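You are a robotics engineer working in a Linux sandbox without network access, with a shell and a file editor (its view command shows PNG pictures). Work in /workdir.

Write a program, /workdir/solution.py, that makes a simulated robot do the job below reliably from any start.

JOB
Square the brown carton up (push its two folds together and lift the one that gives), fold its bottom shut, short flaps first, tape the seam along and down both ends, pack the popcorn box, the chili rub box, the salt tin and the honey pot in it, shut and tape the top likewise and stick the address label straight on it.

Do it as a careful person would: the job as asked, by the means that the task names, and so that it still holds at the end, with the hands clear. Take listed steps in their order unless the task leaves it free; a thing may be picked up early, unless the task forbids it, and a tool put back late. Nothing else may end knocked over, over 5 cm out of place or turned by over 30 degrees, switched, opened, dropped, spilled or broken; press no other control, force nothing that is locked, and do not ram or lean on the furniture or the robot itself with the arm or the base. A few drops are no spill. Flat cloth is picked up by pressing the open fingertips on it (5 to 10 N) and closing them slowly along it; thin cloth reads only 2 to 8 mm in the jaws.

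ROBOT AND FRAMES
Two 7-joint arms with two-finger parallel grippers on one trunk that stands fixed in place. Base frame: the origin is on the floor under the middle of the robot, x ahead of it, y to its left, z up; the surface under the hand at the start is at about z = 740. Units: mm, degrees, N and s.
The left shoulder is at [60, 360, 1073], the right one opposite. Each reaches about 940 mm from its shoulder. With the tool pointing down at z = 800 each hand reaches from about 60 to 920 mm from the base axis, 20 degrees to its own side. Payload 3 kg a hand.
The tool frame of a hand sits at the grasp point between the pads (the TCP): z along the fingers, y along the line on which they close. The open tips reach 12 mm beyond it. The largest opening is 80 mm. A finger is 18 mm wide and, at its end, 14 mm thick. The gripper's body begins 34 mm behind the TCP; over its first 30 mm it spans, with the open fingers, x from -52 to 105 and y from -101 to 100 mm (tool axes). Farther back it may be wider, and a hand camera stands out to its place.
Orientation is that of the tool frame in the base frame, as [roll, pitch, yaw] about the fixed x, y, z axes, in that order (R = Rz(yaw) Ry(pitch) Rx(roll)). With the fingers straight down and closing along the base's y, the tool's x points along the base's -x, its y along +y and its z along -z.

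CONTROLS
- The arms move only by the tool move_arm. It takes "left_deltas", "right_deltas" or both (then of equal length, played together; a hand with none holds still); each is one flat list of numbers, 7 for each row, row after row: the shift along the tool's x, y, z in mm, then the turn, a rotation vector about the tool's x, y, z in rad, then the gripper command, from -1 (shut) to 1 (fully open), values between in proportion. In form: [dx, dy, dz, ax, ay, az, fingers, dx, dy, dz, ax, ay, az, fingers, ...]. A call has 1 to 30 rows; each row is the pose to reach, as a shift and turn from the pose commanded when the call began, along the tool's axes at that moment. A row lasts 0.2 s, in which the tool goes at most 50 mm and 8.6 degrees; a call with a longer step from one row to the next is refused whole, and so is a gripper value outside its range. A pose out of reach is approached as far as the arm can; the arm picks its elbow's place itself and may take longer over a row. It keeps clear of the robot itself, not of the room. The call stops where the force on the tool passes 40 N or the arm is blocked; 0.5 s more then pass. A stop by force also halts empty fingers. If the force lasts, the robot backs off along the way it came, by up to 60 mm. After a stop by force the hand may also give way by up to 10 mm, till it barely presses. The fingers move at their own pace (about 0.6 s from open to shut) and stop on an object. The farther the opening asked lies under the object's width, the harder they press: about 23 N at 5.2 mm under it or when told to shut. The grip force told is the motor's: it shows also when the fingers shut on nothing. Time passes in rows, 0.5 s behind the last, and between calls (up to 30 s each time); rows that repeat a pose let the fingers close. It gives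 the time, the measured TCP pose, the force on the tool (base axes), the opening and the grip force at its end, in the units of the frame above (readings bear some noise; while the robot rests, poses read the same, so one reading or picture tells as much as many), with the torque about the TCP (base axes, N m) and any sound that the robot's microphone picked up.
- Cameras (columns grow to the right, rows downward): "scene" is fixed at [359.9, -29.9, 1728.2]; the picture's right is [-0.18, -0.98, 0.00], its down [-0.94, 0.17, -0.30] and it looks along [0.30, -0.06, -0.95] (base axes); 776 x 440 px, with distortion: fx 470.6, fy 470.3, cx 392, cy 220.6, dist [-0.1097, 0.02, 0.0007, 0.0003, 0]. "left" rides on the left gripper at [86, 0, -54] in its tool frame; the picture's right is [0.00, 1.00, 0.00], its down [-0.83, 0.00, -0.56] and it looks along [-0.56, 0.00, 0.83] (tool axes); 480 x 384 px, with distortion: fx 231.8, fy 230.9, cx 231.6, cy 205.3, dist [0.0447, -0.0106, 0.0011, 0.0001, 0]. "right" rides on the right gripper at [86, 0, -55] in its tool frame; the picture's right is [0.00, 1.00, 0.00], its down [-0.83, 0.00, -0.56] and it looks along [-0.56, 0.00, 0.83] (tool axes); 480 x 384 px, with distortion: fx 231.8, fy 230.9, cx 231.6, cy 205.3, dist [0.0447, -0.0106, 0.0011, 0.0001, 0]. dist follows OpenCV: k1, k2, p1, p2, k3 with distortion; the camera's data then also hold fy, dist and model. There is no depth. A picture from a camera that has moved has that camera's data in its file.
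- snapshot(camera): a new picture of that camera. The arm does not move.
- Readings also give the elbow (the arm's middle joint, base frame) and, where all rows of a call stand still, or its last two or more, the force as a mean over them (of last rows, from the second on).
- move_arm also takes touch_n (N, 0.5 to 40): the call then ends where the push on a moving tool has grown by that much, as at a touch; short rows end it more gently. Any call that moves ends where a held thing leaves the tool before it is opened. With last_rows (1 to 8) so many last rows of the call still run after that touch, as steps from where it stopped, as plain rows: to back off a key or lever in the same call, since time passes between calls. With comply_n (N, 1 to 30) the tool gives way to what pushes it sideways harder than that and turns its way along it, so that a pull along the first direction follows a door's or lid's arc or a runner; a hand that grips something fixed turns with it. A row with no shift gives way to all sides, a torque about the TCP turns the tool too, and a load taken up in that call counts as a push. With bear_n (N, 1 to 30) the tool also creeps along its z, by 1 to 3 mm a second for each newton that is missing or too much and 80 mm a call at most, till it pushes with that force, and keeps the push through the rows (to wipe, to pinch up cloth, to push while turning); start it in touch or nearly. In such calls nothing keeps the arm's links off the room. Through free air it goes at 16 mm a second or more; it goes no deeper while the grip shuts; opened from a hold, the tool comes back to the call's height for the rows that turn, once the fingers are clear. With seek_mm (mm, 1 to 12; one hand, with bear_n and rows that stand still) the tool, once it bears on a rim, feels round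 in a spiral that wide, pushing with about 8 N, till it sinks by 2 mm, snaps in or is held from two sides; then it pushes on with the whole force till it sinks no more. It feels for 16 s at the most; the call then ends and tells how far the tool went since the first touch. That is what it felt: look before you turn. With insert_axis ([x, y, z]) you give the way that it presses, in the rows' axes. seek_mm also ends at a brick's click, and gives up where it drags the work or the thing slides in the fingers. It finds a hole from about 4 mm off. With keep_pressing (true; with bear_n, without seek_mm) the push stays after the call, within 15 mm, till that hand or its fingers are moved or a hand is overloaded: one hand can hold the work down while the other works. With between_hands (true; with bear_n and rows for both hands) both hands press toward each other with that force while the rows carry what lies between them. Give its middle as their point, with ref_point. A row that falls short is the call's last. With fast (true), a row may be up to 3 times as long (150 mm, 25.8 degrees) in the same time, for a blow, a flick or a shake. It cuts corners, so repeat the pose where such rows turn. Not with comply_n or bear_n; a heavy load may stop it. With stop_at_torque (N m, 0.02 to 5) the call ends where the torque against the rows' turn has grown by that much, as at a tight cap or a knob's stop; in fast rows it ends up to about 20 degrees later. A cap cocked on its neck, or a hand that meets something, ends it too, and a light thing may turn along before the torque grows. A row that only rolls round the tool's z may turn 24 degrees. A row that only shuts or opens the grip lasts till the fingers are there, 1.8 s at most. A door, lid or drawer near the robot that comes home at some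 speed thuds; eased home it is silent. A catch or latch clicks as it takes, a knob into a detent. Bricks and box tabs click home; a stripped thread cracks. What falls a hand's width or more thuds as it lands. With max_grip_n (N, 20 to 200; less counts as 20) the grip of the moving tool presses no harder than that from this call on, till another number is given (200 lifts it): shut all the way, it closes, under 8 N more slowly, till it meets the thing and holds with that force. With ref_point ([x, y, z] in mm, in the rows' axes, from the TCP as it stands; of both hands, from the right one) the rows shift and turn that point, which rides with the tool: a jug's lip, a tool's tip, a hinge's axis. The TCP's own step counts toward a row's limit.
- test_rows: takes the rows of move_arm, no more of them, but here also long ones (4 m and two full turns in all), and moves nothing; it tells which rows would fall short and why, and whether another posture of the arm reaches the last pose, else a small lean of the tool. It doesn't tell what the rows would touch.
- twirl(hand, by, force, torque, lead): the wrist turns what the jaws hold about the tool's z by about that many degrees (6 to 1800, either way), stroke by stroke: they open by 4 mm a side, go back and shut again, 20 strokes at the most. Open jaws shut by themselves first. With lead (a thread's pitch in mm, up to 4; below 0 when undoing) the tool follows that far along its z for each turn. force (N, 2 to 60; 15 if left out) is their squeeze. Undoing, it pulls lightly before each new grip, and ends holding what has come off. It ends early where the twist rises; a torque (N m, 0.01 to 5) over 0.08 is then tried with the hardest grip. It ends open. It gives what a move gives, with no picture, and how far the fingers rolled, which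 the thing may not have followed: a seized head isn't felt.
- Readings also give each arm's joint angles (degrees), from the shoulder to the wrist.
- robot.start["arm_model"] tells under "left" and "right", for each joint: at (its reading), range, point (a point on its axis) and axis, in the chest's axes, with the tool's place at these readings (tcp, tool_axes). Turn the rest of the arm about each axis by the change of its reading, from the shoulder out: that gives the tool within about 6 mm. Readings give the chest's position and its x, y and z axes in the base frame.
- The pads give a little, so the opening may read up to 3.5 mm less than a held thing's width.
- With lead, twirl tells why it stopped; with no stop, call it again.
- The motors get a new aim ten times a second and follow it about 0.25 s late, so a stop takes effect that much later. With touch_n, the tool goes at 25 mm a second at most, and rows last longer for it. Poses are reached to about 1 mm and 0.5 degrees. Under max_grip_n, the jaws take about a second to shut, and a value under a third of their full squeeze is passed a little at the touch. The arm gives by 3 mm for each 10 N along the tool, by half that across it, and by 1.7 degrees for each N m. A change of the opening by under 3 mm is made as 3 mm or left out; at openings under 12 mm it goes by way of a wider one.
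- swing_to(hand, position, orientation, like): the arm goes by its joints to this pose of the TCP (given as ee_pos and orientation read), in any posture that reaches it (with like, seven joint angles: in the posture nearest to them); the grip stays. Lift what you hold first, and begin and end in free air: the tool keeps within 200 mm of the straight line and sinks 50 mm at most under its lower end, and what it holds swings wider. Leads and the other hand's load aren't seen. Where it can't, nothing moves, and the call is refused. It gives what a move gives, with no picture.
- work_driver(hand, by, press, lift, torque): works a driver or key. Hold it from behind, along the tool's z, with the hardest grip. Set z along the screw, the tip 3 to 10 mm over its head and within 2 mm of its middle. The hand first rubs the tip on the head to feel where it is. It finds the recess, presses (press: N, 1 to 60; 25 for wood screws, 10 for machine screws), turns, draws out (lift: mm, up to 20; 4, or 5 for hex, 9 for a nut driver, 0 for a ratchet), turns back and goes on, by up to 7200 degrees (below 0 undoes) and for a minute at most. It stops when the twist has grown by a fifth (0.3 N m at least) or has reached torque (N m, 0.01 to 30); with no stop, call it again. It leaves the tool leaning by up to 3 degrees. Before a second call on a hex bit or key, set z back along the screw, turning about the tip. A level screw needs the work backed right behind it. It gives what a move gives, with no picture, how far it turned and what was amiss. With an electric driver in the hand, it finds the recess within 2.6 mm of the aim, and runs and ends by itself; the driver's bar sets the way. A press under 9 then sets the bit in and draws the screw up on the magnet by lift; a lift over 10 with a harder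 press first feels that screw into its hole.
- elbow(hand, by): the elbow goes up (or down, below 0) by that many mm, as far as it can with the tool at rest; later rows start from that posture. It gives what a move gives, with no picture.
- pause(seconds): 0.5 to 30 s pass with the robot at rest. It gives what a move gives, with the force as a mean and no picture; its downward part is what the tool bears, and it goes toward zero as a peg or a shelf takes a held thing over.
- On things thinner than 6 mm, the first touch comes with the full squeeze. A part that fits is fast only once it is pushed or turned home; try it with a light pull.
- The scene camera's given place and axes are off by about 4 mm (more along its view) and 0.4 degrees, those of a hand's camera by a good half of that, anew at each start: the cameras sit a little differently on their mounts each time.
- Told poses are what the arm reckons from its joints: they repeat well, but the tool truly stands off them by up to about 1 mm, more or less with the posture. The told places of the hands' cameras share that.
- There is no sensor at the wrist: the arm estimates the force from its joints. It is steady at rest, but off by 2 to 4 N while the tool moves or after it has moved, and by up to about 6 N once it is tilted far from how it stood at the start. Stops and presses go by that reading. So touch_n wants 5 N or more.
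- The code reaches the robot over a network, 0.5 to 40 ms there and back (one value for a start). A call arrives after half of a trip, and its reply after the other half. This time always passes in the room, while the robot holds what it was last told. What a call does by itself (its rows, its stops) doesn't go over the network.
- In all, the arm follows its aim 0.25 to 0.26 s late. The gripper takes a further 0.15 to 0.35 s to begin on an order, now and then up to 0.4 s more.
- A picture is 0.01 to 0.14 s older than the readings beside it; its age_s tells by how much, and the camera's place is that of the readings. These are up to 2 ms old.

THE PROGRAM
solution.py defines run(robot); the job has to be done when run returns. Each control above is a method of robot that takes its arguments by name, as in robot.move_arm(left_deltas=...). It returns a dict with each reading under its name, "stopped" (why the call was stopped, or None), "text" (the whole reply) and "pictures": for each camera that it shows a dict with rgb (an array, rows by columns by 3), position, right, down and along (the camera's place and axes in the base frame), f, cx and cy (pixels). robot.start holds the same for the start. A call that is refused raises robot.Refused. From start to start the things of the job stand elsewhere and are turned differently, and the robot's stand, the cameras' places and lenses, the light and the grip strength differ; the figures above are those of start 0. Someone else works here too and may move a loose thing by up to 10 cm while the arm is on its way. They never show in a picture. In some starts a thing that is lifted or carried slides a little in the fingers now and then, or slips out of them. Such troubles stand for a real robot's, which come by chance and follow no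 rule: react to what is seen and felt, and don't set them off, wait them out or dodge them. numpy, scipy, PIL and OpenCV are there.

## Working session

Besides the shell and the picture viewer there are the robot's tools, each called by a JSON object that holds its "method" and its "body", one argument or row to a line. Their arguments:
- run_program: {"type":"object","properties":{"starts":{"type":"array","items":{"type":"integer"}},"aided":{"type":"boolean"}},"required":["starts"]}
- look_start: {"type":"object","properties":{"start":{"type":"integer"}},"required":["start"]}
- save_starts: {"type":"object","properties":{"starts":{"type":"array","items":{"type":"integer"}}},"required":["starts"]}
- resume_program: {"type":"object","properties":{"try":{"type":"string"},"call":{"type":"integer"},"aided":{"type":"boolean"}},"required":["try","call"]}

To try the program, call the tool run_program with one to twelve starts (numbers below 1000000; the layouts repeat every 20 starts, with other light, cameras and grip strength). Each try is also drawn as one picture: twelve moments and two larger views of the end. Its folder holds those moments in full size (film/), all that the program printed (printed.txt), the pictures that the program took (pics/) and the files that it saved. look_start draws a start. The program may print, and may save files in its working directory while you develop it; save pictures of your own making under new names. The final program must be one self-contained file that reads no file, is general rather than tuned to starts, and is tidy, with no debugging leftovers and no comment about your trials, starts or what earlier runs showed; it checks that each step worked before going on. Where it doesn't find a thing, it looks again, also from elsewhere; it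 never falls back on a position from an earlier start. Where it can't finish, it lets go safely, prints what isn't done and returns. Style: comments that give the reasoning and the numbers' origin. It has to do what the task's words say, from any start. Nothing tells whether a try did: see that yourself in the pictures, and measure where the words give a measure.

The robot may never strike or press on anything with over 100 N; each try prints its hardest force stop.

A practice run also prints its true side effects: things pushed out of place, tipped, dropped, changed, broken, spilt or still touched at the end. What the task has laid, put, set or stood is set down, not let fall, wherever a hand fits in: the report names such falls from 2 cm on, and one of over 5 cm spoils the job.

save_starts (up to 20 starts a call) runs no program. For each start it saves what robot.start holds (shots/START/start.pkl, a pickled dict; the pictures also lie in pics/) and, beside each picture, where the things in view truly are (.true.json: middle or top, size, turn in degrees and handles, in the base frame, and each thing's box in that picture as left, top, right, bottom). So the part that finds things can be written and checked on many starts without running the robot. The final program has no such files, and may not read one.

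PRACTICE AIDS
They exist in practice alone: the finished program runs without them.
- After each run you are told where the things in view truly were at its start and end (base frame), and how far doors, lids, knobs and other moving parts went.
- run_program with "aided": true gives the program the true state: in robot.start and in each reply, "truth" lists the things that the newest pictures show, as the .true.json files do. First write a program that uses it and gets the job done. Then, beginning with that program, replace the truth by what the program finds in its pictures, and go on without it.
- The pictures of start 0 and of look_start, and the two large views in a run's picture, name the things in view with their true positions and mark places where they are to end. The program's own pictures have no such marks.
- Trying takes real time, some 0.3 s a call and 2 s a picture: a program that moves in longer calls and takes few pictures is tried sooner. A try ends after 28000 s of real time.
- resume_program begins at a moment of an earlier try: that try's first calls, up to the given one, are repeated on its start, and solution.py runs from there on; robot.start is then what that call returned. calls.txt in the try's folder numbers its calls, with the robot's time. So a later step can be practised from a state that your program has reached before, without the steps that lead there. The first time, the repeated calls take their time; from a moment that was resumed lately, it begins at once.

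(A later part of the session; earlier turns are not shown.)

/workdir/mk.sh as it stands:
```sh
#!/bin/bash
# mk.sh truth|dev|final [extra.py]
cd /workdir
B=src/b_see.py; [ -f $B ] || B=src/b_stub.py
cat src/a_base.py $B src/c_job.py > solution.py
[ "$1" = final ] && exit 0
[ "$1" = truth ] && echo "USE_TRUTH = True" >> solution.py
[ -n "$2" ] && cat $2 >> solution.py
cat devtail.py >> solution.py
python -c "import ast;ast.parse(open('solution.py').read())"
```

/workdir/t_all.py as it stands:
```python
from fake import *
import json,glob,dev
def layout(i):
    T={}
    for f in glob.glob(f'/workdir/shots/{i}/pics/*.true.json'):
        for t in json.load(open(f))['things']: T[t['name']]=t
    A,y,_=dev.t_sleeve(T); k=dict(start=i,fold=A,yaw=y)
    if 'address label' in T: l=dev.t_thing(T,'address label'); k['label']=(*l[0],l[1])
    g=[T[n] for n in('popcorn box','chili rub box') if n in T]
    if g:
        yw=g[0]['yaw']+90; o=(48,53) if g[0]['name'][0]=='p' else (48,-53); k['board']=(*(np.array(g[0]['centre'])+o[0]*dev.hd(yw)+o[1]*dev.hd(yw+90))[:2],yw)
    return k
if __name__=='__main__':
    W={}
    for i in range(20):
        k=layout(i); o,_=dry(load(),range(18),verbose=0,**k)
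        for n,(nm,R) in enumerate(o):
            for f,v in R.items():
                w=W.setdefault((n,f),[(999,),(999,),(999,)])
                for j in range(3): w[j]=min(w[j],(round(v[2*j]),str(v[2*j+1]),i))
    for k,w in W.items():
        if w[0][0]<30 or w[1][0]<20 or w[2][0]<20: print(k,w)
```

{"method": "run_program", "body": {
  "starts": [130,134,136,138,139],
  "aided": true
}}

```text
start 130: the program ran to its end; ended at 498 s after 300 calls; force stops 0; side effects: none; picture: runs/091_start130/film.png
truly, at the start (base frame, mm): brown carton middle [650.0, -186.0, 742.0], turned -121.0 degrees; popcorn box middle [709.0, 43.0, 771.0], turned -104.0 degrees; brown carton inside top [610.0, -162.0, 818.0], turned -121.0 degrees; chili rub box middle [733.0, 146.0, 768.0], turned -104.0 degrees; salt tin middle [803.0, 23.0, 772.0], turned -104.0 degrees; honey pot middle [826.0, 120.0, 775.0], turned -104.0 degrees; address label middle [534.0, 68.0, 815.0], turned -107.0 degrees; brown carton back wall middle [573.0, -314.0, 751.0], turned to 178.0 degrees (shut 90.0, open 0.0); brown carton back top flap middle [651.0, -361.0, 751.0], turned to 0.0 degrees (shut 90.0, open 0.0); brown carton back bottom flap middle [495.0, -267.0, 751.0], turned to 0.0 degrees (shut 90.0, open 0.0); brown carton front top flap middle [728.0, -233.0, 742.0], turned to 0.0 degrees (shut 90.0, open 0.0); red tape gun middle [649.0, -579.0, 769.0], turned 12.0 degrees; brown carton left wall middle [668.0, -156.0, 748.0], turned to 2.0 degrees (shut 90.0, open 0.0); brown carton left top flap middle [743.0, -201.0, 748.0], turned to 0.0 degrees (shut 90.0, open 0.0); brown carton front bottom flap middle [572.0, -139.0, 742.0], turned to 0.0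 degrees (shut 90.0, open 0.0); brown carton left bottom flap middle [593.0, -111.0, 748.0], turned to 0.0 degrees (shut 90.0, open 0.0)
truly, at the end (base frame, mm): brown carton middle [650.0, -186.0, 742.0], turned -121.0 degrees; popcorn box middle [506.0, -305.0, 772.0], turned -135.0 degrees; brown carton inside top [610.0, -162.0, 818.0], turned -121.0 degrees; chili rub box middle [503.0, -228.0, 768.0], turned -135.0 degrees; salt tin middle [567.0, -243.0, 773.0], turned -157.0 degrees; honey pot middle [604.0, -174.0, 775.0], turned 158.0 degrees; address label middle [534.0, 68.0, 815.0], turned -107.0 degrees; brown carton left bottom flap middle [594.0, -111.0, 748.0], turned to 0.3 degrees (shut 90.0, open 0.0); brown carton front bottom flap middle [572.0, -139.0, 742.0], turned to 0.0 degrees (shut 90.0, open 0.0); brown carton left wall middle [669.0, -156.0, 748.0], turned to 2.0 degrees (shut 90.0, open 0.0); brown carton back bottom flap middle [495.0, -267.0, 751.0], turned to 0.4 degrees (shut 90.0, open 0.0); brown carton back wall middle [573.0, -314.0, 751.0], turned to 178.0 degrees (shut 90.0, open 0.0); brown carton left top flap middle [743.0, -201.0, 748.0], turned to 0.0 degrees (shut 90.0, open 0.0); brown carton front top flap middle [729.0, -233.0, 742.0], turned to -0.0 degrees (shut 90.0, open 0.0); brown carton right bottom flap middle [480.0, -299.0, 744.0], turned to -0.0 degrees (shut 90.0, open 0.0); brown carton right wall middle [555.0, -345.0, 744.0], turned to 2.0 degrees (shut 90.0, open 0.0)
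truly, parts that move: brown carton back wall turns from 90 (shut) to 0 (open) degrees: 178 at the start, 178 to 178 on the way, 178 at the end; brown carton back top flap turns from 90 (shut) to 0 (open) degrees: 0 at the start, 0 to 0 on the way, 0 at the end; brown carton back bottom flap turns from 90 (shut) to 0 (open) degrees: 0 at the start, 0 to 0.5 on the way, 0.4 at the end; brown carton front top flap turns from 90 (shut) to 0 (open) degrees: 0 at the start, 0 to 0 on the way, -0 at the end; brown carton left wall turns from 90 (shut) to 0 (open) degrees: 2 at the start, 2 to 2 on the way, 2 at the end; brown carton left top flap turns from 90 (shut) to 0 (open) degrees: 0 at the start, 0 to 0 on the way, 0 at the end; brown carton front bottom flap turns from 90 (shut) to 0 (open) degrees: 0 at the start, 0 to 0.1 on the way, 0 at the end; brown carton left bottom flap turns from 90 (shut) to 0 (open) degrees: 0 at the start, 0 to 0.4 on the way, 0.3 at the end
p0 F p1b c0 F c1b s0 F s1c s0c s0c h0 h0r h1r h0c

start 134: the program ran to its end; ended at 417 s after 253 calls; force stops 0; side effects: none; picture: runs/091_start134/film.png
truly, at the start (base frame, mm): brown carton middle [628.0, -185.0, 742.0], turned -90.0 degrees; popcorn box middle [700.0, 32.0, 771.0], turned -90.0 degrees; brown carton inside top [581.0, -185.0, 818.0], turned -90.0 degrees; chili rub box middle [700.0, 138.0, 768.0], turned -90.0 degrees; salt tin middle [796.0, 35.0, 772.0], turned -90.0 degrees; honey pot middle [796.0, 135.0, 775.0], turned -90.0 degrees; address label middle [537.0, 60.0, 815.0], turned -90.0 degrees; brown carton back bottom flap middle [537.0, -335.0, 751.0], turned to 0.0 degrees (shut 90.0, open 0.0); brown carton front bottom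 flap middle [537.0, -185.0, 742.0], turned to 0.0 degrees (shut 90.0, open 0.0); brown carton left bottom flap middle [541.0, -150.0, 748.0], turned to 0.0 degrees (shut 90.0, open 0.0); brown carton right bottom flap middle [541.0, -370.0, 744.0], turned to -0.0 degrees (shut 90.0, open 0.0); brown carton back wall middle [628.0, -335.0, 751.0], turned to 178.0 degrees (shut 90.0, open 0.0); brown carton left wall middle [628.0, -150.0, 748.0], turned to 2.0 degrees (shut 90.0, open 0.0); label feeder middle [563.0, 60.0, 777.0], turned -90.0 degrees; brown carton right wall middle [628.0, -370.0, 744.0], turned to 2.0 degrees (shut 90.0, open 0.0); gift board middle [748.0, 85.0, 746.0], turned -90.0 degrees
truly, at the end (base frame, mm): popcorn box middle [505.0, -307.0, 771.0], turned -136.0 degrees; brown carton inside top [581.0, -185.0, 818.0], turned -90.0 degrees; chili rub box middle [501.0, -228.0, 768.0], turned -135.0 degrees; salt tin middle [568.0, -243.0, 773.0], turned -117.0 degrees; honey pot middle [602.0, -171.0, 774.0], turned -123.0 degrees; address label middle [537.0, 60.0, 815.0], turned -90.0 degrees; brown carton left wall middle [629.0, -150.0, 748.0], turned to 2.0 degrees (shut 90.0, open 0.0); brown carton left bottom flap middle [541.0, -150.0, 748.0], turned to 0.3 degrees (shut 90.0, open 0.0); brown carton front bottom flap middle [537.0, -185.0, 742.0], turned to 0.0 degrees (shut 90.0, open 0.0); brown carton left top flap middle [716.0, -150.0, 748.0], turned to 0.0 degrees (shut 90.0, open 0.0); brown carton front top flap middle [720.0, -185.0, 742.0], turned to 0.0 degrees (shut 90.0, open 0.0); brown carton back wall middle [628.0, -335.0, 751.0], turned to 178.0 degrees (shut 90.0, open 0.0); brown carton back bottom flap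 middle [537.0, -335.0, 751.0], turned to 0.5 degrees (shut 90.0, open 0.0); brown carton back top flap middle [720.0, -335.0, 751.0], turned to 0.0 degrees (shut 90.0, open 0.0); label feeder middle [563.0, 60.0, 777.0], turned -90.0 degrees; brown carton right wall middle [628.0, -370.0, 744.0], turned to 2.0 degrees (shut 90.0, open 0.0)
truly, parts that move: brown carton back bottom flap turns from 90 (shut) to 0 (open) degrees: 0 at the start, 0 to 0.6 on the way, 0.5 at the end; brown carton front bottom flap turns from 90 (shut) to 0 (open) degrees: 0 at the start, 0 to 0 on the way, 0 at the end; brown carton left bottom flap turns from 90 (shut) to 0 (open) degrees: 0 at the start, 0 to 0.4 on the way, 0.3 at the end; brown carton right bottom flap turns from 90 (shut) to 0 (open) degrees: -0 at the start, -0.1 to -0 on the way, -0.1 at the end; brown carton back wall turns from 90 (shut) to 0 (open) degrees: 178 at the start, 178 to 178 on the way, 178 at the end; brown carton left wall turns from 90 (shut) to 0 (open) degrees: 2 at the start, 2 to 2 on the way, 2 at the end; brown carton right wall turns from 90 (shut) to 0 (open) degrees: 2 at the start, 2 to 2 on the way, 2 at the end; brown carton back top flap turns from 90 (shut) to 0 (open) degrees: 0 at the start, 0 to 0 on the way, 0 at the end
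p0 F p1b c0 c0b s0 F s1c s0c s0c h0 h0c h0r h0c

start 136: the program ran to its end; ended at 420 s after 254 calls; force stops 0; side effects: none; picture: runs/091_start136/film.png
truly, at the start (base frame, mm): brown carton middle [624.0, -167.0, 742.0], turned -99.0 degrees; popcorn box middle [709.0, 34.0, 771.0], turned -96.0 degrees; brown carton inside top [578.0, -160.0, 818.0], turned -99.0 degrees; chili rub box middle [721.0, 139.0, 768.0], turned -96.0 degrees; salt tin middle [805.0, 26.0, 772.0], turned -96.0 degrees; honey pot middle [816.0, 125.0, 775.0], turned -96.0 degrees; address label middle [541.0, 83.0, 815.0], turned -85.0 degrees; label feeder middle [567.0, 85.0, 777.0], turned -85.0 degrees; brown carton back bottom flap middle [510.0, -301.0, 751.0], turned to 0.0 degrees (shut 90.0, open 0.0); brown carton right bottom flap middle [508.0, -336.0, 744.0], turned to -0.0 degrees (shut 90.0, open 0.0); brown carton back wall middle [600.0, -315.0, 751.0], turned to 178.0 degrees (shut 90.0, open 0.0); brown carton right wall middle [594.0, -350.0, 744.0], turned to 2.0 degrees (shut 90.0, open 0.0); gift board middle [763.0, 81.0, 746.0], turned -96.0 degrees; brown carton back top flap middle [690.0, -330.0, 751.0], turned to 0.0 degrees (shut 90.0, open 0.0); brown carton right top flap middle [681.0, -364.0, 744.0], turned to -0.0 degrees (shut 90.0, open 0.0); brown carton front bottom flap middle [534.0, -153.0, 742.0], turned to 0.0 degrees (shut 90.0, open 0.0)
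truly, at the end (base frame, mm): popcorn box middle [504.0, -305.0, 771.0], turned -135.0 degrees; brown carton inside top [578.0, -160.0, 818.0], turned -99.0 degrees; chili rub box middle [502.0, -228.0, 768.0], turned -134.0 degrees; salt tin middle [571.0, -244.0, 779.0], turned 137.0 degrees; honey pot middle [600.0, -170.0, 774.0], turned -105.0 degrees; address label middle [541.0, 83.0, 815.0], turned -85.0 degrees; brown carton left wall middle [630.0, -133.0, 748.0], turned to 2.0 degrees (shut 90.0, open 0.0); brown carton left bottom flap middle [543.0, -119.0, 748.0], turned to 0.1 degrees (shut 90.0, open 0.0); brown carton front bottom flap middle [534.0, -153.0, 742.0], turned to 0.0 degrees (shut 90.0, open 0.0); brown carton left top flap middle [716.0, -147.0, 748.0], turned to 0.0 degrees (shut 90.0, open 0.0); brown carton front top flap middle [714.0, -182.0, 742.0], turned to 0.0 degrees (shut 90.0, open 0.0); brown carton back wall middle [600.0, -315.0, 751.0], turned to 178.0 degrees (shut 90.0, open 0.0); brown carton back bottom flap middle [510.0, -301.0, 751.0], turned to 0.5 degrees (shut 90.0, open 0.0); brown carton back top flap middle [690.0, -330.0, 751.0], turned to 0.0 degrees (shut 90.0, open 0.0); brown carton right wall middle [594.0, -350.0, 744.0], turned to 2.0 degrees (shut 90.0, open 0.0); brown carton right bottom flap middle [508.0, -336.0, 744.0], turned to -0.1 degrees (shut 90.0, open 0.0)
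truly, parts that move: brown carton back bottom flap turns from 90 (shut) to 0 (open) degrees: 0 at the start, 0 to 0.5 on the way, 0.5 at the end; brown carton right bottom flap turns from 90 (shut) to 0 (open) degrees: -0 at the start, -0.1 to -0 on the way, -0.1 at the end; brown carton back wall turns from 90 (shut) to 0 (open) degrees: 178 at the start, 178 to 178 on the way, 178 at the end; brown carton right wall turns from 90 (shut) to 0 (open) degrees: 2 at the start, 2 to 2 on the way, 2 at the end; brown carton back top flap turns from 90 (shut) to 0 (open) degrees: 0 at the start, 0 to 0 on the way, 0 at the end; brown carton right top flap turns from 90 (shut) to 0 (open) degrees: -0 at the start, -0 to -0 on the way, 0 at the end; brown carton front bottom flap turns from 90 (shut) to 0 (open) degrees: 0 at the start, 0 to 0 on the way, 0 at the end; brown carton left wall turns from 90 (shut) to 0 (open) degrees: 2 at the start, 2 to 2 on the way, 2 at the end
p0 F p1b c0 c0b s0 F s1c s0c s0r h0 h0r h0c h0c

start 138: the program ran to its end; ended at 510 s after 309 calls; force stops 0; side effects: none; picture: runs/091_start138/film.png
truly, at the start (base frame, mm): brown carton middle [585.0, -218.0, 742.0], turned -96.0 degrees; popcorn box middle [695.0, 21.0, 771.0], turned -101.0 degrees; brown carton inside top [538.0, -213.0, 818.0], turned -96.0 degrees; chili rub box middle [715.0, 125.0, 768.0], turned -101.0 degrees; salt tin middle [790.0, 6.0, 772.0], turned -101.0 degrees; honey pot middle [809.0, 104.0, 775.0], turned -101.0 degrees; address label middle [528.0, 35.0, 815.0], turned -99.0 degrees; label feeder middle [554.0, 31.0, 777.0], turned -99.0 degrees; gift board middle [752.0, 64.0, 746.0], turned -101.0 degrees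; brown carton back wall middle [569.0, -367.0, 751.0], turned to 178.0 degrees (shut 90.0, open 0.0); brown carton back top flap middle [660.0, -376.0, 751.0], turned to 0.0 degrees (shut 90.0, open 0.0); brown carton back bottom flap middle [478.0, -357.0, 751.0], turned to 0.0 degrees (shut 90.0, open 0.0); brown carton left wall middle [588.0, -183.0, 748.0], turned to 2.0 degrees (shut 90.0, open 0.0); brown carton front top flap middle [676.0, -227.0, 742.0], turned to 0.0 degrees (shut 90.0, open 0.0); brown carton left top flap middle [675.0, -192.0, 748.0], turned to 0.0 degrees (shut 90.0, open 0.0); brown carton front bottom flap middle [494.0, -208.0, 742.0], turned to 0.0 degrees (shut 90.0, open 0.0)
truly, at the end (base frame, mm): brown carton middle [585.0, -218.0, 742.0], turned -96.0 degrees; popcorn box middle [504.0, -303.0, 771.0], turned -135.0 degrees; brown carton inside top [538.0, -213.0, 818.0], turned -96.0 degrees; chili rub box middle [501.0, -225.0, 768.0], turned -135.0 degrees; salt tin middle [577.0, -244.0, 778.0], turned 154.0 degrees; honey pot middle [578.0, -147.0, 773.0], turned -48.0 degrees; address label middle [528.0, 35.0, 815.0], turned -99.0 degrees; brown carton left wall middle [588.0, -183.0, 748.0], turned to 2.0 degrees (shut 90.0, open 0.0); brown carton left top flap middle [675.0, -192.0, 748.0], turned to 0.0 degrees (shut 90.0, open 0.0); brown carton left bottom flap middle [501.0, -174.0, 748.0], turned to 0.3 degrees (shut 90.0, open 0.0); brown carton front top flap middle [676.0, -227.0, 742.0], turned to 0.0 degrees (shut 90.0, open 0.0); brown carton front bottom flap middle [494.0, -208.0, 742.0], turned to 0.0 degrees (shut 90.0, open 0.0); label feeder middle [554.0, 31.0, 777.0], turned -99.0 degrees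; brown carton back wall middle [569.0, -367.0, 751.0], turned to 178.0 degrees (shut 90.0, open 0.0); red tape gun middle [647.0, -580.0, 769.0], turned -11.0 degrees; brown carton back top flap middle [660.0, -376.0, 751.0], turned to 0.0 degrees (shut 90.0, open 0.0)
truly, parts that move: brown carton back wall turns from 90 (shut) to 0 (open) degrees: 178 at the start, 178 to 178 on the way, 178 at the end; brown carton back top flap turns from 90 (shut) to 0 (open) degrees: 0 at the start, 0 to 0 on the way, 0 at the end; brown carton back bottom flap turns from 90 (shut) to 0 (open) degrees: 0 at the start, 0 to 0.5 on the way, 0.5 at the end; brown carton left wall turns from 90 (shut) to 0 (open) degrees: 2 at the start, 2 to 2 on the way, 2 at the end; brown carton front top flap turns from 90 (shut) to 0 (open) degrees: 0 at the start, 0 to 0 on the way, 0 at the end; brown carton left top flap turns from 90 (shut) to 0 (open) degrees: 0 at the start, 0 to 0 on the way, 0 at the end; brown carton front bottom flap turns from 90 (shut) to 0 (open) degrees: 0 at the start, 0 to 0 on the way, 0 at the end; brown carton left bottom flap turns from 90 (shut) to 0 (open) degrees: 0 at the start, 0 to 0.4 on the way, 0.3 at the end
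p0 F p1b c0 F c1b s0 F F s2c s0c s0r h0 h0c h0c h0r

start 139: the program ran to its end; ended at 549 s after 334 calls; force stops 0; side effects: none; picture: runs/091_start139/film.png
truly, at the start (base frame, mm): brown carton middle [658.0, -201.0, 742.0], turned -83.0 degrees; popcorn box middle [705.0, 30.0, 771.0], turned -96.0 degrees; brown carton inside top [612.0, -206.0, 818.0], turned -83.0 degrees; chili rub box middle [716.0, 135.0, 768.0], turned -96.0 degrees; salt tin middle [801.0, 23.0, 772.0], turned -96.0 degrees; honey pot middle [812.0, 122.0, 775.0], turned -96.0 degrees; address label middle [525.0, 31.0, 815.0], turned -82.0 degrees; label feeder middle [551.0, 35.0, 777.0], turned -82.0 degrees; brown carton back bottom flap middle [585.0, -360.0, 751.0], turned to 0.0 degrees (shut 90.0, open 0.0); brown carton front bottom flap middle [568.0, -211.0, 742.0], turned to 0.0 degrees (shut 90.0, open 0.0); brown carton right bottom flap middle [593.0, -395.0, 744.0], turned to -0.0 degrees (shut 90.0, open 0.0); brown carton left bottom flap middle [567.0, -176.0, 748.0], turned to 0.0 degrees (shut 90.0, open 0.0); gift board middle [758.0, 77.0, 746.0], turned -96.0 degrees; brown carton back wall middle [676.0, -350.0, 751.0], turned to 178.0 degrees (shut 90.0, open 0.0); brown carton right wall middle [680.0, -385.0, 744.0], turned to 2.0 degrees (shut 90.0, open 0.0); brown carton left wall middle [654.0, -166.0, 748.0], turned to 2.0 degrees (shut 90.0, open 0.0)
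truly, at the end (base frame, mm): popcorn box middle [503.0, -305.0, 765.0], turned -134.0 degrees; brown carton inside top [612.0, -206.0, 818.0], turned -83.0 degrees; chili rub box middle [501.0, -227.0, 762.0], turned -133.0 degrees; salt tin middle [559.0, -239.0, 778.0], turned 149.0 degrees; honey pot middle [599.0, -169.0, 773.0], turned 87.0 degrees; address label middle [525.0, 31.0, 815.0], turned -82.0 degrees; brown carton left bottom flap middle [568.0, -176.0, 748.0], turned to 0.4 degrees (shut 90.0, open 0.0); brown carton left wall middle [655.0, -166.0, 748.0], turned to 2.0 degrees (shut 90.0, open 0.0); brown carton front bottom flap middle [568.0, -212.0, 742.0], turned to -0.0 degrees (shut 90.0, open 0.0); brown carton left top flap middle [741.0, -156.0, 748.0], turned to 0.0 degrees (shut 90.0, open 0.0); brown carton front top flap middle [749.0, -190.0, 742.0], turned to 0.0 degrees (shut 90.0, open 0.0); label feeder middle [551.0, 35.0, 777.0], turned -82.0 degrees; brown carton back bottom flap middle [586.0, -360.0, 751.0], turned to 0.5 degrees (shut 90.0, open 0.0); brown carton back wall middle [676.0, -350.0, 751.0], turned to 178.0 degrees (shut 90.0, open 0.0); red tape gun middle [634.0, -575.0, 769.0], turned -3.0 degrees; brown carton right bottom flap middle [594.0, -395.0, 744.0], turned to -0.1 degrees (shut 90.0, open 0.0)
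truly, parts that move: brown carton back bottom flap turns from 90 (shut) to 0 (open) degrees: 0 at the start, 0 to 0.6 on the way, 0.5 at the end; brown carton front bottom flap turns from 90 (shut) to 0 (open) degrees: 0 at the start, 0 to 0 on the way, -0 at the end; brown carton right bottom flap turns from 90 (shut) to 0 (open) degrees: -0 at the start, -0.1 to -0 on the way, -0.1 at the end; brown carton left bottom flap turns from 90 (shut) to 0 (open) degrees: 0 at the start, 0 to 0.4 on the way, 0.4 at the end; brown carton back wall turns from 90 (shut) to 0 (open) degrees: 178 at the start, 178 to 178 on the way, 178 at the end; brown carton right wall turns from 90 (shut) to 0 (open) degrees: 2 at the start, 2 to 2 on the way, 2 at the end; brown carton left wall turns from 90 (shut) to 0 (open) degrees: 2 at the start, 2 to 2 on the way, 2 at the end; brown carton back top flap turns from 90 (shut) to 0 (open) degrees: 0 at the start, 0 to 0 on the way, 0 at the end
p0 F p1b c0 F c1b s0 F F s2c s1c s0r h0 h0r h0r h0c
```

```bash
cd /workdir && ./mk.sh final && awk 'length>120 {print FILENAME": "FNR": "length}' solution.py; python -m pyflakes solution.py 2>&1 | head; grep -nE "open\(|pickle|dev\.|truth|/workdir" solution.py; wc -l solution.py; grep -n -A22 "    def pack(self, name)" solution.py; export OMP_NUM_THREADS=1; python t_all.py 2>&1 | tail -14; rm -rf src_v8; cp -r src src_v8; cp solution.py solution_v8.py; cat ver.py legs.py | head -70
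```

```text
python3.13: No module named pyflakes
1604 solution.py
1509:    def pack(self, name):
1510-        lying, lost_at = self.see_good(name), self.good_lost_at
1511-        if lying or lost_at is None or self.box.gap(lost_at) > 30:  # else it has slipped into the carton
1512-            if lying and self.box.gap(lying.xy, overhang=75) < 125:  # the hand's body needs that much room
1513-                self.bring(CLEAR_OF_GOODS, FOLD_HEADING)
1514-                lying = self.see_good(name)
1515-            if lying and self.missed_grips and self.free_good(name, lying):
1516-                lying = self.see_good(name)
1517-            check(lying, f"the {name} is not to be seen")
1518-            good = self.take_good(name, lying)
1519-            if not self.box.is_at(PACK_AT, FOLD_HEADING):
1520-                self.pull_box(PACK_AT, FOLD_HEADING)
1521-                self.arms.go(RIGHT_ASIDE)
1522-            self.stow_good(name, good)
1523-        self.good_lost_at = None
1524-
1525-    def label(self):
1526-        if not self.label_carried:
1527-            self.carry_label()
1528-        label = self.see_label()
1529-        self.label_carried = bool(label)
1530-        check(label, "the label is not on the carton")
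1531-        self.press_label(label)
(1, 'overbend_sleeve') [(122, '(24, 12)', 0), (34, 'l4', 0), (8, 'l20feeder', 9)]
(2, 'stand_sleeve') [(218, '(18, 18)', 0), (26, 'r4', 0), (-2, 'r20table', 0)]
(5, 'run_tape') [(21, '(24, 0)', 0), (11, 'r4', 0), (102, 'l20feeder', 12)]
(5, 'cut_tape') [(104, '(45, 16)', 7), (12, 'r4', 0), (102, 'l20feeder', 12)]
(6, 'flip_box') [(142, '(16, 14)', 0), (20, 'l2', 2), (10, 'l25feeder', 12)]
(8, 'take_good') [(413, '(13, 18)', 9), (47, 'l2', 9), (8, 'l18feeder', 15)]
(9, 'take_good') [(443, '(13, 18)', 2), (46, 'l7', 5), (10, 'l12goods', 0)]
(10, 'take_good') [(416, '(13, 18)', 7), (27, 'l2', 9), (14, 'l10goods', 0)]
(10, 'stow_good') [(169, '(13, 18)', 0), (19, 'l4', 0), (55, 'l18table', 0)]
(15, 'run_tape') [(21, '(24, 0)', 0), (16, 'r4', 0), (28, 'l20feeder', 12)]
(15, 'cut_tape') [(111, '(45, 16)', 0), (17, 'r4', 0), (28, 'l20feeder', 12)]
(17, 'carry_label') [(111, '(26, 43)', 13), (16, 'l4', 17), (56, 'l0table', 2)]
import sys,glob,os
from PIL import Image, ImageDraw
# ver.py RUN out starts... : per start: bottom top-view, 2 bottom legs, packed (L,R), 2 top legs, final
run,out,starts=sys.argv[1],sys.argv[2],sys.argv[3:]
rows=[]
for s in starts:
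    d=f'runs/{run}_start{s}/pics'; P=sorted((int(f.split('/')[-1].split('_')[0]),f.split('_')[-1][0],f) for f in glob.glob(d+'/*.png') if 'scene' not in f)
    pairs=[(a[0],a[2],b[2]) for a,b in zip(P,P[1:]) if a[1]=='l' and b[1]=='r' and b[0]==a[0]+1]
    legs=[(p,q) for p,q in zip(pairs,pairs[1:]) if q[0]-p[0] in(3,4)]
    inpair={p[1] for p in pairs}; lefts=[a[0] for a in P if a[1]=='l' and a[2] not in inpair and legs[0][0][0]<a[0]<legs[-1][0][0]]
    packed=[p for p in pairs if p[0]>max(lefts)][0]
    rows.append((s,[legs[0][0][1],*legs[0][1][1:],packed[1],*legs[-1][1][1:],pairs[-1][1]]))
w,h=270,216
W=Image.new('RGB',(w*7,h*len(rows)))
for r,(s,fs) in enumerate(rows):
    for c,f in enumerate(fs):
        i=Image.open(f).convert('RGB')
        i=(i.crop((130,40,380,240)) if c in(3,6) else i.crop((60,0,435,300)) if c==0 else i).resize((w,h),Image.LANCZOS)
        ImageDraw.Draw(i).text((3,3),f'{s} '+f.split('/')[-1],fill=(0,0,255)); W.paste(i,(c*w,r*h))
W.save(out)
import sys,glob,json,numpy as np,cv2
from PIL import Image, ImageDraw
import solution as S
# rectified end walls (1 px = 1 mm): bottom near, bottom far, top near, top far
run,out,starts=sys.argv[1],sys.argv[2],sys.argv[3:]
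def pic(f):
    j=json.load(open(f[:-4]+'.json')); j['rgb']=np.array(Image.open(f).convert('RGB')); return j
rows=[]
for s in starts:
    d=f'runs/{run}_start{s}/pics'; P=sorted((int(f.split('/')[-1].split('_')[0]),f.split('_')[-1][0],f) for f in glob.glob(d+'/*.png') if 'scene' not in f)
    pairs=[(a[0],a[2],b[2]) for a,b in zip(P,P[1:]) if a[1]=='l' and b[1]=='r' and b[0]==a[0]+1]
    legs=[(p,q) for p,q in zip(pairs,pairs[1:]) if q[0]-p[0] in(3,4)]
    row=[]
    for (p,q),up in ((legs[0],True),(legs[-1],False)):
        box=S.Sight(None,None).box([S.View(pic(f)) for f in p[1:]],S.Box(S.TAPE_AT,10.,0.,(90,90),(90,90),up)) or S.Box(np.array([600.,-215]),10.5,0.,(90,90),(90,90),up); seam=S.Seam(box)
        for f,end in zip(q[1:],(seam.run,-seam.run)):
            j=pic(f); a,z=np.meshgrid(np.arange(-80,81.),np.arange(12,-108,-1.))
            pts=seam.top+110*end+a[...,None]*seam.left+z[...,None]*S.Z
            R=np.array([j[k] for k in('right','down','along')]); K=np.array([[j['f'],0,j['cx']],[0,j['fy'],j['cy']],[0,0,1]])
            px=cv2.projectPoints((pts.reshape(-1,3)-j['position'])@R.T,np.zeros(3),np.zeros(3),K,np.array(j['dist']))[0].reshape(*a.shape,2).astype(np.float32)
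            im=cv2.remap(j['rgb'],px[...,0],px[...,1],cv2.INTER_CUBIC).astype(float); im=np.clip(im*170/np.median(im[30:90,20:140,0]),0,255).astype(np.uint8)
            for k in(25,50,75): im[12+k,:8]=(0,0,255)
            row.append(im)
    im=Image.fromarray(np.hstack(row)); ImageDraw.Draw(im).text((12,104),s,fill=(0,0,255)); rows.append(np.array(im))
while len(rows)%2: rows.append(0*rows[0])
h=len(rows)//2
Image.fromarray(np.hstack([np.vstack(rows[:h]),np.vstack(rows[h:])])).save(out)
```

{"method": "run_program", "body": {
  "starts": [224,225,226,227,228,229,230,231,232,233,234,235]
}}

```text
start 224: the program ran to its end; ended at 804 s after 414 calls; force stops 0; side effects: none; picture: runs/092_start224/film.png
truly, at the start (base frame, mm): brown carton middle [614.0, -172.0, 742.0], turned -104.0 degrees; popcorn box middle [706.0, 43.0, 771.0], turned -97.0 degrees; brown carton inside top [568.0, -160.0, 818.0], turned -104.0 degrees; chili rub box middle [718.0, 148.0, 768.0], turned -97.0 degrees; salt tin middle [801.0, 34.0, 772.0], turned -97.0 degrees; honey pot middle [813.0, 134.0, 775.0], turned -97.0 degrees; address label middle [523.0, 71.0, 815.0], turned -88.0 degrees; label feeder middle [548.0, 71.0, 777.0], turned -88.0 degrees; brown carton back wall middle [576.0, -317.0, 751.0], turned to 178.0 degrees (shut 90.0, open 0.0); brown carton back top flap middle [665.0, -340.0, 751.0], turned to 0.0 degrees (shut 90.0, open 0.0); brown carton right wall middle [568.0, -351.0, 744.0], turned to 2.0 degrees (shut 90.0, open 0.0); brown carton back bottom flap middle [488.0, -294.0, 751.0], turned to 0.0 degrees (shut 90.0, open 0.0); brown carton left wall middle [622.0, -138.0, 748.0], turned to 2.0 degrees (shut 90.0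, open 0.0); brown carton right top flap middle [652.0, -373.0, 744.0], turned to -0.0 degrees (shut 90.0, open 0.0); brown carton front top flap middle [702.0, -194.0, 742.0], turned to 0.0 degrees (shut 90.0, open 0.0); gift board middle [760.0, 90.0, 746.0], turned -97.0 degrees
truly, at the end (base frame, mm): brown carton middle [588.0, -140.0, 795.0], turned 11.0 degrees; address label middle [597.0, -181.0, 850.0], turned -80.0 degrees; brown carton front top flap middle [595.0, -177.0, 848.0], turned to 90.3 degrees (shut 90.0, open 0.0); brown carton back top flap middle [613.0, -253.0, 848.0], turned to 90.1 degrees (shut 90.0, open 0.0); brown carton right top flap middle [676.0, -202.0, 844.0], turned to 90.4 degrees (shut 90.0, open 0.0); brown carton left top flap middle [531.0, -228.0, 843.0], turned to 91.3 degrees (shut 90.0, open 0.0); brown carton back wall middle [620.0, -290.0, 795.0], turned to 91.4 degrees (shut 90.0, open 0.0); brown carton right wall middle [714.0, -194.0, 795.0], turned to 88.6 degrees (shut 90.0, open 0.0); brown carton left wall middle [494.0, -236.0, 795.0], turned to 88.6 degrees (shut 90.0, open 0.0); label feeder middle [549.0, 71.0, 777.0], turned -88.0 degrees; red tape gun middle [668.0, -538.0, 769.0], turned -16.0 degrees
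truly, parts that move: brown carton back wall turns from 90 (shut) to 0 (open) degrees: 178 at the start, 45 to 178 on the way, 91.4 at the end; brown carton back top flap turns from 90 (shut) to 0 (open) degrees: 0 at the start, -120 to 90.4 on the way, 90.1 at the end; brown carton right wall turns from 90 (shut) to 0 (open) degrees: 2 at the start, 2 to 135 on the way, 88.6 at the end; brown carton back bottom flap turns from 90 (shut) to 0 (open) degrees: 0 at the start, 0 to 90.4 on the way, 90 at the end; brown carton left wall turns from 90 (shut) to 0 (open) degrees: 2 at the start, 2 to 135 on the way, 88.6 at the end; brown carton right top flap turns from 90 (shut) to 0 (open) degrees: -0 at the start, -0 to 148.8 on the way, 90.4 at the end; brown carton front top flap turns from 90 (shut) to 0 (open) degrees: 0 at the start, -122.7 to 90.4 on the way, 90.3 at the end; brown carton right bottom flap turns from 90 (shut) to 0 (open) degrees: -0 at the start, -0 to 146.1 on the way, 89.7 at the end
Trouble as I pack the salt tin: the salt tin is not between the fingers
The carton is packed, taped and labelled.

start 225: the program ran to its end; ended at 1046 s after 554 calls; force stops 0; side effects: none; picture: runs/092_start225/film.png
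truly, at the start (base frame, mm): brown carton middle [680.0, -177.0, 742.0], turned -126.0 degrees; popcorn box middle [701.0, 49.0, 771.0], turned -104.0 degrees; brown carton inside top [642.0, -150.0, 818.0], turned -126.0 degrees; chili rub box middle [727.0, 152.0, 768.0], turned -104.0 degrees; salt tin middle [795.0, 28.0, 772.0], turned -104.0 degrees; honey pot middle [819.0, 125.0, 775.0], turned -104.0 degrees; address label middle [513.0, 32.0, 815.0], turned -76.0 degrees; brown carton back bottom flap middle [518.0, -245.0, 751.0], turned to 0.0 degrees (shut 90.0, open 0.0); brown carton right bottom flap middle [501.0, -275.0, 744.0], turned to -0.0 degrees (shut 90.0, open 0.0); brown carton back wall middle [592.0, -298.0, 751.0], turned to 178.0 degrees (shut 90.0, open 0.0); brown carton right wall middle [571.0, -327.0, 744.0], turned to 2.0 degrees (shut 90.0, open 0.0); label feeder middle [538.0, 38.0, 777.0], turned -76.0 degrees; brown carton back top flap middle [666.0, -352.0, 751.0], turned to 0.0 degrees (shut 90.0, open 0.0); brown carton right top flap middle [642.0, -378.0, 744.0], turned to -0.0 degrees (shut 90.0, open 0.0); brown carton front bottom flap middle [607.0, -123.0, 742.0], turned to 0.0 degrees (shut 90.0, open 0.0); gift board middle [760.0, 89.0, 746.0], turned -104.0 degrees
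truly, at the end (base frame, mm): brown carton middle [589.0, -140.0, 795.0], turned 10.0 degrees; address label middle [599.0, -180.0, 850.0], turned -79.0 degrees; brown carton front top flap middle [596.0, -177.0, 848.0], turned to 90.4 degrees (shut 90.0, open 0.0); brown carton back top flap middle [613.0, -253.0, 848.0], turned to 90.1 degrees (shut 90.0, open 0.0); brown carton right top flap middle [677.0, -202.0, 844.0], turned to 90.9 degrees (shut 90.0, open 0.0); brown carton left top flap middle [532.0, -228.0, 843.0], turned to 92.1 degrees (shut 90.0, open 0.0); brown carton back wall middle [620.0, -290.0, 795.0], turned to 91.4 degrees (shut 90.0, open 0.0); brown carton right wall middle [714.0, -195.0, 795.0], turned to 88.6 degrees (shut 90.0, open 0.0); brown carton left wall middle [495.0, -236.0, 795.0], turned to 88.6 degrees (shut 90.0, open 0.0); label feeder middle [538.0, 38.0, 777.0], turned -76.0 degrees; red tape gun middle [662.0, -559.0, 769.0], turned 0.0 degrees
truly, parts that move: brown carton back bottom flap turns from 90 (shut) to 0 (open) degrees: 0 at the start, -0.2 to 90.4 on the way, 90 at the end; brown carton right bottom flap turns from 90 (shut) to 0 (open) degrees: -0 at the start, -0.4 to 147.6 on the way, 89.7 at the end; brown carton back wall turns from 90 (shut) to 0 (open) degrees: 178 at the start, 45 to 178 on the way, 91.4 at the end; brown carton right wall turns from 90 (shut) to 0 (open) degrees: 2 at the start, 2 to 135 on the way, 88.6 at the end; brown carton back top flap turns from 90 (shut) to 0 (open) degrees: 0 at the start, -121 to 90.4 on the way, 90.1 at the end; brown carton right top flap turns from 90 (shut) to 0 (open) degrees: -0 at the start, -0 to 148.4 on the way, 90.9 at the end; brown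 carton front bottom flap turns from 90 (shut) to 0 (open) degrees: 0 at the start, 0 to 90.4 on the way, 90 at the end; brown carton left bottom flap turns from 90 (shut) to 0 (open) degrees: 0 at the start, 0 to 152.1 on the way, 89.7 at the end
Trouble as I pack the salt tin: the salt tin is not between the fingers
Trouble as I fold the top's long flaps: the long flaps stand up again
Trouble as I fold the top's long flaps: the long flaps stand up again
Trouble as I fold the top's long flaps: the long flaps stand up again
Trouble as I fold the top's long flaps: the long flaps stand up again
Trouble as I fold the top's long flaps: the long flaps stand up again
Trouble as I fold the top's long flaps: the long flaps stand up again
The carton is packed, taped and labelled.

start 226: the program ran to its end; ended at 754 s after 389 calls; force stops 0; side effects: none; picture: runs/092_start226/film.png
truly, at the start (base frame, mm): brown carton middle [645.0, -200.0, 742.0], turned -74.0 degrees; popcorn box middle [686.0, 33.0, 771.0], turned -101.0 degrees; brown carton inside top [600.0, -213.0, 818.0], turned -74.0 degrees; chili rub box middle [706.0, 137.0, 768.0], turned -101.0 degrees; salt tin middle [781.0, 18.0, 772.0], turned -101.0 degrees; honey pot middle [800.0, 116.0, 775.0], turned -101.0 degrees; address label middle [513.0, 78.0, 815.0], turned -90.0 degrees; brown carton back bottom flap middle [598.0, -369.0, 751.0], turned to 0.0 degrees (shut 90.0, open 0.0); brown carton right bottom flap middle [612.0, -402.0, 744.0], turned to -0.0 degrees (shut 90.0, open 0.0); brown carton front bottom flap middle [557.0, -225.0, 742.0], turned to 0.0 degrees (shut 90.0, open 0.0); brown carton left bottom flap middle [551.0, -190.0, 748.0],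 turned to 0.0 degrees (shut 90.0, open 0.0); label feeder middle [539.0, 78.0, 777.0], turned -90.0 degrees; brown carton back wall middle [686.0, -344.0, 751.0], turned to 178.0 degrees (shut 90.0, open 0.0); gift board middle [743.0, 76.0, 746.0], turned -101.0 degrees; brown carton right wall middle [696.0, -378.0, 744.0], turned to 2.0 degrees (shut 90.0, open 0.0); brown carton left wall middle [636.0, -166.0, 748.0], turned to 2.0 degrees (shut 90.0, open 0.0)
truly, at the end (base frame, mm): brown carton middle [585.0, -141.0, 795.0], turned 11.0 degrees; address label middle [592.0, -181.0, 850.0], turned -79.0 degrees; brown carton back top flap middle [609.0, -254.0, 848.0], turned to 90.1 degrees (shut 90.0, open 0.0); brown carton front top flap middle [592.0, -178.0, 848.0], turned to 90.4 degrees (shut 90.0, open 0.0); brown carton left top flap middle [528.0, -229.0, 843.0], turned to 92.1 degrees (shut 90.0, open 0.0); brown carton right top flap middle [673.0, -203.0, 843.0], turned to 91.0 degrees (shut 90.0, open 0.0); brown carton back wall middle [616.0, -291.0, 795.0], turned to 90.9 degrees (shut 90.0, open 0.0); brown carton left wall middle [491.0, -237.0, 795.0], turned to 89.1 degrees (shut 90.0, open 0.0); brown carton right wall middle [710.0, -195.0, 795.0], turned to 89.1 degrees (shut 90.0, open 0.0); label feeder middle [539.0, 78.0, 777.0], turned -90.0 degrees
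truly, parts that move: brown carton back bottom flap turns from 90 (shut) to 0 (open) degrees: 0 at the start, -0.1 to 90.3 on the way, 90 at the end; brown carton right bottom flap turns from 90 (shut) to 0 (open) degrees: -0 at the start, -0.4 to 150.6 on the way, 89.7 at the end; brown carton front bottom flap turns from 90 (shut) to 0 (open) degrees: 0 at the start, 0 to 90.4 on the way, 90 at the end; brown carton left bottom flap turns from 90 (shut) to 0 (open) degrees: 0 at the start, 0 to 147.7 on the way, 89.7 at the end; brown carton back wall turns from 90 (shut) to 0 (open) degrees: 178 at the start, 45 to 178 on the way, 90.9 at the end; brown carton right wall turns from 90 (shut) to 0 (open) degrees: 2 at the start, 2 to 135 on the way, 89.1 at the end; brown carton left wall turns from 90 (shut) to 0 (open) degrees: 2 at the start, 2 to 135 on the way, 89.1 at the end; brown carton back top flap turns from 90 (shut) to 0 (open) degrees: 0 at the start, -121.9 to 90.4 on the way, 90.1 at the end
The carton is packed, taped and labelled.

start 227: the program ran to its end; ended at 806 s after 413 calls; force stops 0; side effects: none; picture: runs/092_start227/film.png
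truly, at the start (base frame, mm): brown carton middle [670.0, -190.0, 742.0], turned -100.0 degrees; popcorn box middle [705.0, 12.0, 771.0], turned -95.0 degrees; brown carton inside top [624.0, -182.0, 818.0], turned -100.0 degrees; chili rub box middle [714.0, 118.0, 768.0], turned -95.0 degrees; salt tin middle [801.0, 6.0, 772.0], turned -95.0 degrees; honey pot middle [810.0, 106.0, 775.0], turned -95.0 degrees; address label middle [537.0, 69.0, 815.0], turned -103.0 degrees; brown carton back bottom flap middle [554.0, -322.0, 751.0], turned to 0.0 degrees (shut 90.0, open 0.0); brown carton back wall middle [644.0, -338.0, 751.0], turned to 178.0 degrees (shut 90.0, open 0.0); brown carton right bottom flap middle [552.0, -358.0, 744.0], turned to -0.0 degrees (shut 90.0, open 0.0); brown carton right wall middle [638.0, -373.0, 744.0], turned to 2.0 degrees (shut 90.0, open 0.0); brown carton back top flap middle [734.0, -354.0, 751.0], turned to 0.0 degrees (shut 90.0, open 0.0); brown carton right top flap middle [724.0, -388.0, 744.0], turned to -0.0 degrees (shut 90.0, open 0.0); red tape gun middle [657.0, -564.0, 769.0], turned -6.0 degrees; brown carton front bottom flap middle [580.0, -175.0, 742.0], turned to 0.0 degrees (shut 90.0, open 0.0); brown carton left bottom flap middle [590.0, -141.0, 748.0], turned to 0.0 degrees (shut 90.0, open 0.0)
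truly, at the end (base frame, mm): brown carton middle [585.0, -140.0, 795.0], turned 11.0 degrees; address label middle [596.0, -183.0, 850.0], turned -79.0 degrees; brown carton front top flap middle [592.0, -178.0, 848.0], turned to 90.3 degrees (shut 90.0, open 0.0); brown carton back top flap middle [613.0, -252.0, 848.0], turned to 90.1 degrees (shut 90.0, open 0.0); brown carton right top flap middle [675.0, -202.0, 843.0], turned to 91.9 degrees (shut 90.0, open 0.0); brown carton left top flap middle [530.0, -228.0, 844.0], turned to 90.5 degrees (shut 90.0, open 0.0); brown carton back wall middle [621.0, -290.0, 795.0], turned to 92.5 degrees (shut 90.0, open 0.0); brown carton right wall middle [713.0, -193.0, 795.0], turned to 87.5 degrees (shut 90.0, open 0.0); brown carton left wall middle [493.0, -237.0, 795.0], turned to 87.5 degrees (shut 90.0, open 0.0); label feeder middle [562.0, 63.0, 777.0], turned -103.0 degrees; red tape gun middle [664.0, -567.0, 769.0], turned -8.0 degrees
truly, parts that move: brown carton back bottom flap turns from 90 (shut) to 0 (open) degrees: 0 at the start, 0 to 90.3 on the way, 90 at the end; brown carton back wall turns from 90 (shut) to 0 (open) degrees: 178 at the start, 45 to 178 on the way, 92.5 at the end; brown carton right bottom flap turns from 90 (shut) to 0 (open) degrees: -0 at the start, -0.2 to 151.4 on the way, 89.7 at the end; brown carton right wall turns from 90 (shut) to 0 (open) degrees: 2 at the start, 2 to 135 on the way, 87.5 at the end; brown carton back top flap turns from 90 (shut) to 0 (open) degrees: 0 at the start, -121 to 90.4 on the way, 90.1 at the end; brown carton right top flap turns from 90 (shut) to 0 (open) degrees: -0 at the start, -0 to 151.8 on the way, 91.9 at the end; brown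 carton front bottom flap turns from 90 (shut) to 0 (open) degrees: 0 at the start, 0 to 90.4 on the way, 90 at the end; brown carton left bottom flap turns from 90 (shut) to 0 (open) degrees: 0 at the start, 0 to 146.9 on the way, 89.7 at the end
Trouble as I pack the popcorn box: stopped in row 5 (left hand): the held thing left the tool; the commanded pose is now the measured one
The carton is packed, taped and labelled.

start 228: the program ran to its end; ended at 773 s after 391 calls; force stops 0; side effects: none; picture: runs/092_start228/film.png
truly, at the start (base frame, mm): brown carton middle [569.0, -193.0, 742.0], turned -75.0 degrees; popcorn box middle [695.0, 52.0, 771.0], turned -89.0 degrees; brown carton inside top [524.0, -205.0, 818.0], turned -75.0 degrees; chili rub box middle [694.0, 158.0, 768.0], turned -89.0 degrees; salt tin middle [791.0, 56.0, 772.0], turned -89.0 degrees; honey pot middle [790.0, 156.0, 775.0], turned -89.0 degrees; address label middle [526.0, 79.0, 815.0], turned -107.0 degrees; label feeder middle [551.0, 71.0, 777.0], turned -107.0 degrees; brown carton front bottom flap middle [481.0, -217.0, 742.0], turned to 0.0 degrees (shut 90.0, open 0.0); brown carton left bottom flap middle [476.0, -182.0, 748.0], turned to 0.0 degrees (shut 90.0, open 0.0); brown carton back bottom flap middle [521.0, -362.0, 751.0], turned to 0.0 degrees (shut 90.0, open 0.0); brown carton left wall middle [560.0, -159.0, 748.0], turned to 2.0 degrees (shut 90.0, open 0.0); brown carton right bottom flap middle [534.0, -394.0, 744.0], turned to -0.0 degrees (shut 90.0, open 0.0); gift board middle [743.0, 105.0, 746.0], turned -89.0 degrees; brown carton back wall middle [609.0, -337.0, 751.0], turned to 178.0 degrees (shut 90.0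, open 0.0); brown carton right wall middle [619.0, -371.0, 744.0], turned to 2.0 degrees (shut 90.0, open 0.0)
truly, at the end (base frame, mm): brown carton middle [583.0, -140.0, 795.0], turned 11.0 degrees; address label middle [591.0, -182.0, 850.0], turned -80.0 degrees; brown carton front top flap middle [590.0, -178.0, 848.0], turned to 90.3 degrees (shut 90.0, open 0.0); brown carton back top flap middle [607.0, -253.0, 848.0], turned to 90.1 degrees (shut 90.0, open 0.0); brown carton right top flap middle [671.0, -202.0, 844.0], turned to 90.5 degrees (shut 90.0, open 0.0); brown carton left top flap middle [526.0, -229.0, 842.0], turned to 92.7 degrees (shut 90.0, open 0.0); brown carton back wall middle [614.0, -291.0, 795.0], turned to 90.9 degrees (shut 90.0, open 0.0); brown carton right wall middle [708.0, -194.0, 795.0], turned to 89.1 degrees (shut 90.0, open 0.0); brown carton left wall middle [489.0, -237.0, 795.0], turned to 89.1 degrees (shut 90.0, open 0.0); label feeder middle [551.0, 71.0, 777.0], turned -107.0 degrees; red tape gun middle [659.0, -577.0, 769.0], turned -6.0 degrees
truly, parts that move: brown carton front bottom flap turns from 90 (shut) to 0 (open) degrees: 0 at the start, 0 to 90.4 on the way, 90 at the end; brown carton left bottom flap turns from 90 (shut) to 0 (open) degrees: 0 at the start, 0 to 143 on the way, 89.7 at the end; brown carton back bottom flap turns from 90 (shut) to 0 (open) degrees: 0 at the start, 0 to 90.3 on the way, 90 at the end; brown carton left wall turns from 90 (shut) to 0 (open) degrees: 2 at the start, 2 to 135 on the way, 89.1 at the end; brown carton right bottom flap turns from 90 (shut) to 0 (open) degrees: -0 at the start, -0.4 to 157.1 on the way, 89.7 at the end; brown carton back wall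 turns from 90 (shut) to 0 (open) degrees: 178 at the start, 45 to 178 on the way, 90.9 at the end; brown carton right wall turns from 90 (shut) to 0 (open) degrees: 2 at the start, 2 to 135 on the way, 89.1 at the end; brown carton right top flap turns from 90 (shut) to 0 (open) degrees: -0 at the start, -0 to 147.5 on the way, 90.5 at the end
The carton is packed, taped and labelled.

start 229: the program ran to its end; ended at 789 s after 406 calls; force stops 0; side effects: none; picture: runs/092_start229/film.png
truly, at the start (base frame, mm): brown carton middle [604.0, -187.0, 742.0], turned -97.0 degrees; popcorn box middle [711.0, 8.0, 771.0], turned -92.0 degrees; brown carton inside top [557.0, -182.0, 818.0], turned -97.0 degrees; chili rub box middle [716.0, 114.0, 768.0], turned -92.0 degrees; salt tin middle [807.0, 7.0, 772.0], turned -92.0 degrees; honey pot middle [811.0, 107.0, 775.0], turned -92.0 degrees; address label middle [519.0, 20.0, 815.0], turned -70.0 degrees; brown carton back bottom flap middle [496.0, -325.0, 751.0], turned to 0.0 degrees (shut 90.0, open 0.0); label feeder middle [544.0, 29.0, 777.0], turned -70.0 degrees; brown carton right bottom flap middle [496.0, -361.0, 744.0], turned to -0.0 degrees (shut 90.0, open 0.0); brown carton back wall middle [587.0, -336.0, 751.0], turned to 178.0 degrees (shut 90.0, open 0.0); brown carton front bottom flap middle [513.0, -177.0, 742.0], turned to 0.0 degrees (shut 90.0, open 0.0); brown carton right wall middle [582.0, -371.0, 744.0], turned to 2.0 degrees (shut 90.0, open 0.0); brown carton left bottom flap middle [521.0, -142.0, 748.0], turned to 0.0 degrees (shut 90.0, open 0.0); gift board middle [761.0, 59.0, 746.0], turned -92.0 degrees; brown carton left wall middle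 [608.0, -152.0, 748.0], turned to 2.0 degrees (shut 90.0, open 0.0)
truly, at the end (base frame, mm): brown carton middle [588.0, -141.0, 795.0], turned 11.0 degrees; address label middle [598.0, -180.0, 850.0], turned -80.0 degrees; brown carton back top flap middle [611.0, -254.0, 848.0], turned to 90.2 degrees (shut 90.0, open 0.0); brown carton front top flap middle [595.0, -178.0, 848.0], turned to 90.4 degrees (shut 90.0, open 0.0); brown carton right top flap middle [676.0, -203.0, 843.0], turned to 91.6 degrees (shut 90.0, open 0.0); brown carton left top flap middle [531.0, -229.0, 842.0], turned to 92.8 degrees (shut 90.0, open 0.0); brown carton back wall middle [618.0, -291.0, 795.0], turned to 90.8 degrees (shut 90.0, open 0.0); brown carton left wall middle [493.0, -237.0, 795.0], turned to 89.2 degrees (shut 90.0, open 0.0); brown carton right wall middle [713.0, -196.0, 795.0], turned to 89.2 degrees (shut 90.0, open 0.0); label feeder middle [544.0, 29.0, 777.0], turned -70.0 degrees; red tape gun middle [666.0, -547.0, 769.0], turned -6.0 degrees
truly, parts that move: brown carton back bottom flap turns from 90 (shut) to 0 (open) degrees: 0 at the start, 0 to 90.4 on the way, 90 at the end; brown carton right bottom flap turns from 90 (shut) to 0 (open) degrees: -0 at the start, -0.4 to 158 on the way, 89.8 at the end; brown carton back wall turns from 90 (shut) to 0 (open) degrees: 178 at the start, 45 to 178 on the way, 90.8 at the end; brown carton front bottom flap turns from 90 (shut) to 0 (open) degrees: 0 at the start, 0 to 90.4 on the way, 90 at the end; brown carton right wall turns from 90 (shut) to 0 (open) degrees: 2 at the start, 2 to 135 on the way, 89.2 at the end; brown carton left bottom flap turns from 90 (shut) to 0 (open) degrees: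 0 at the start, 0 to 143.2 on the way, 89.7 at the end; brown carton left wall turns from 90 (shut) to 0 (open) degrees: 2 at the start, 2 to 135 on the way, 89.2 at the end; brown carton right top flap turns from 90 (shut) to 0 (open) degrees: -0 at the start, -0 to 148.2 on the way, 91.6 at the end
Trouble as I pack the salt tin: the salt tin is no longer under the hand
The carton is packed, taped and labelled.

start 230: the program ran to its end; ended at 675 s after 375 calls; force stops 0; side effects: none; picture: runs/092_start230/film.png
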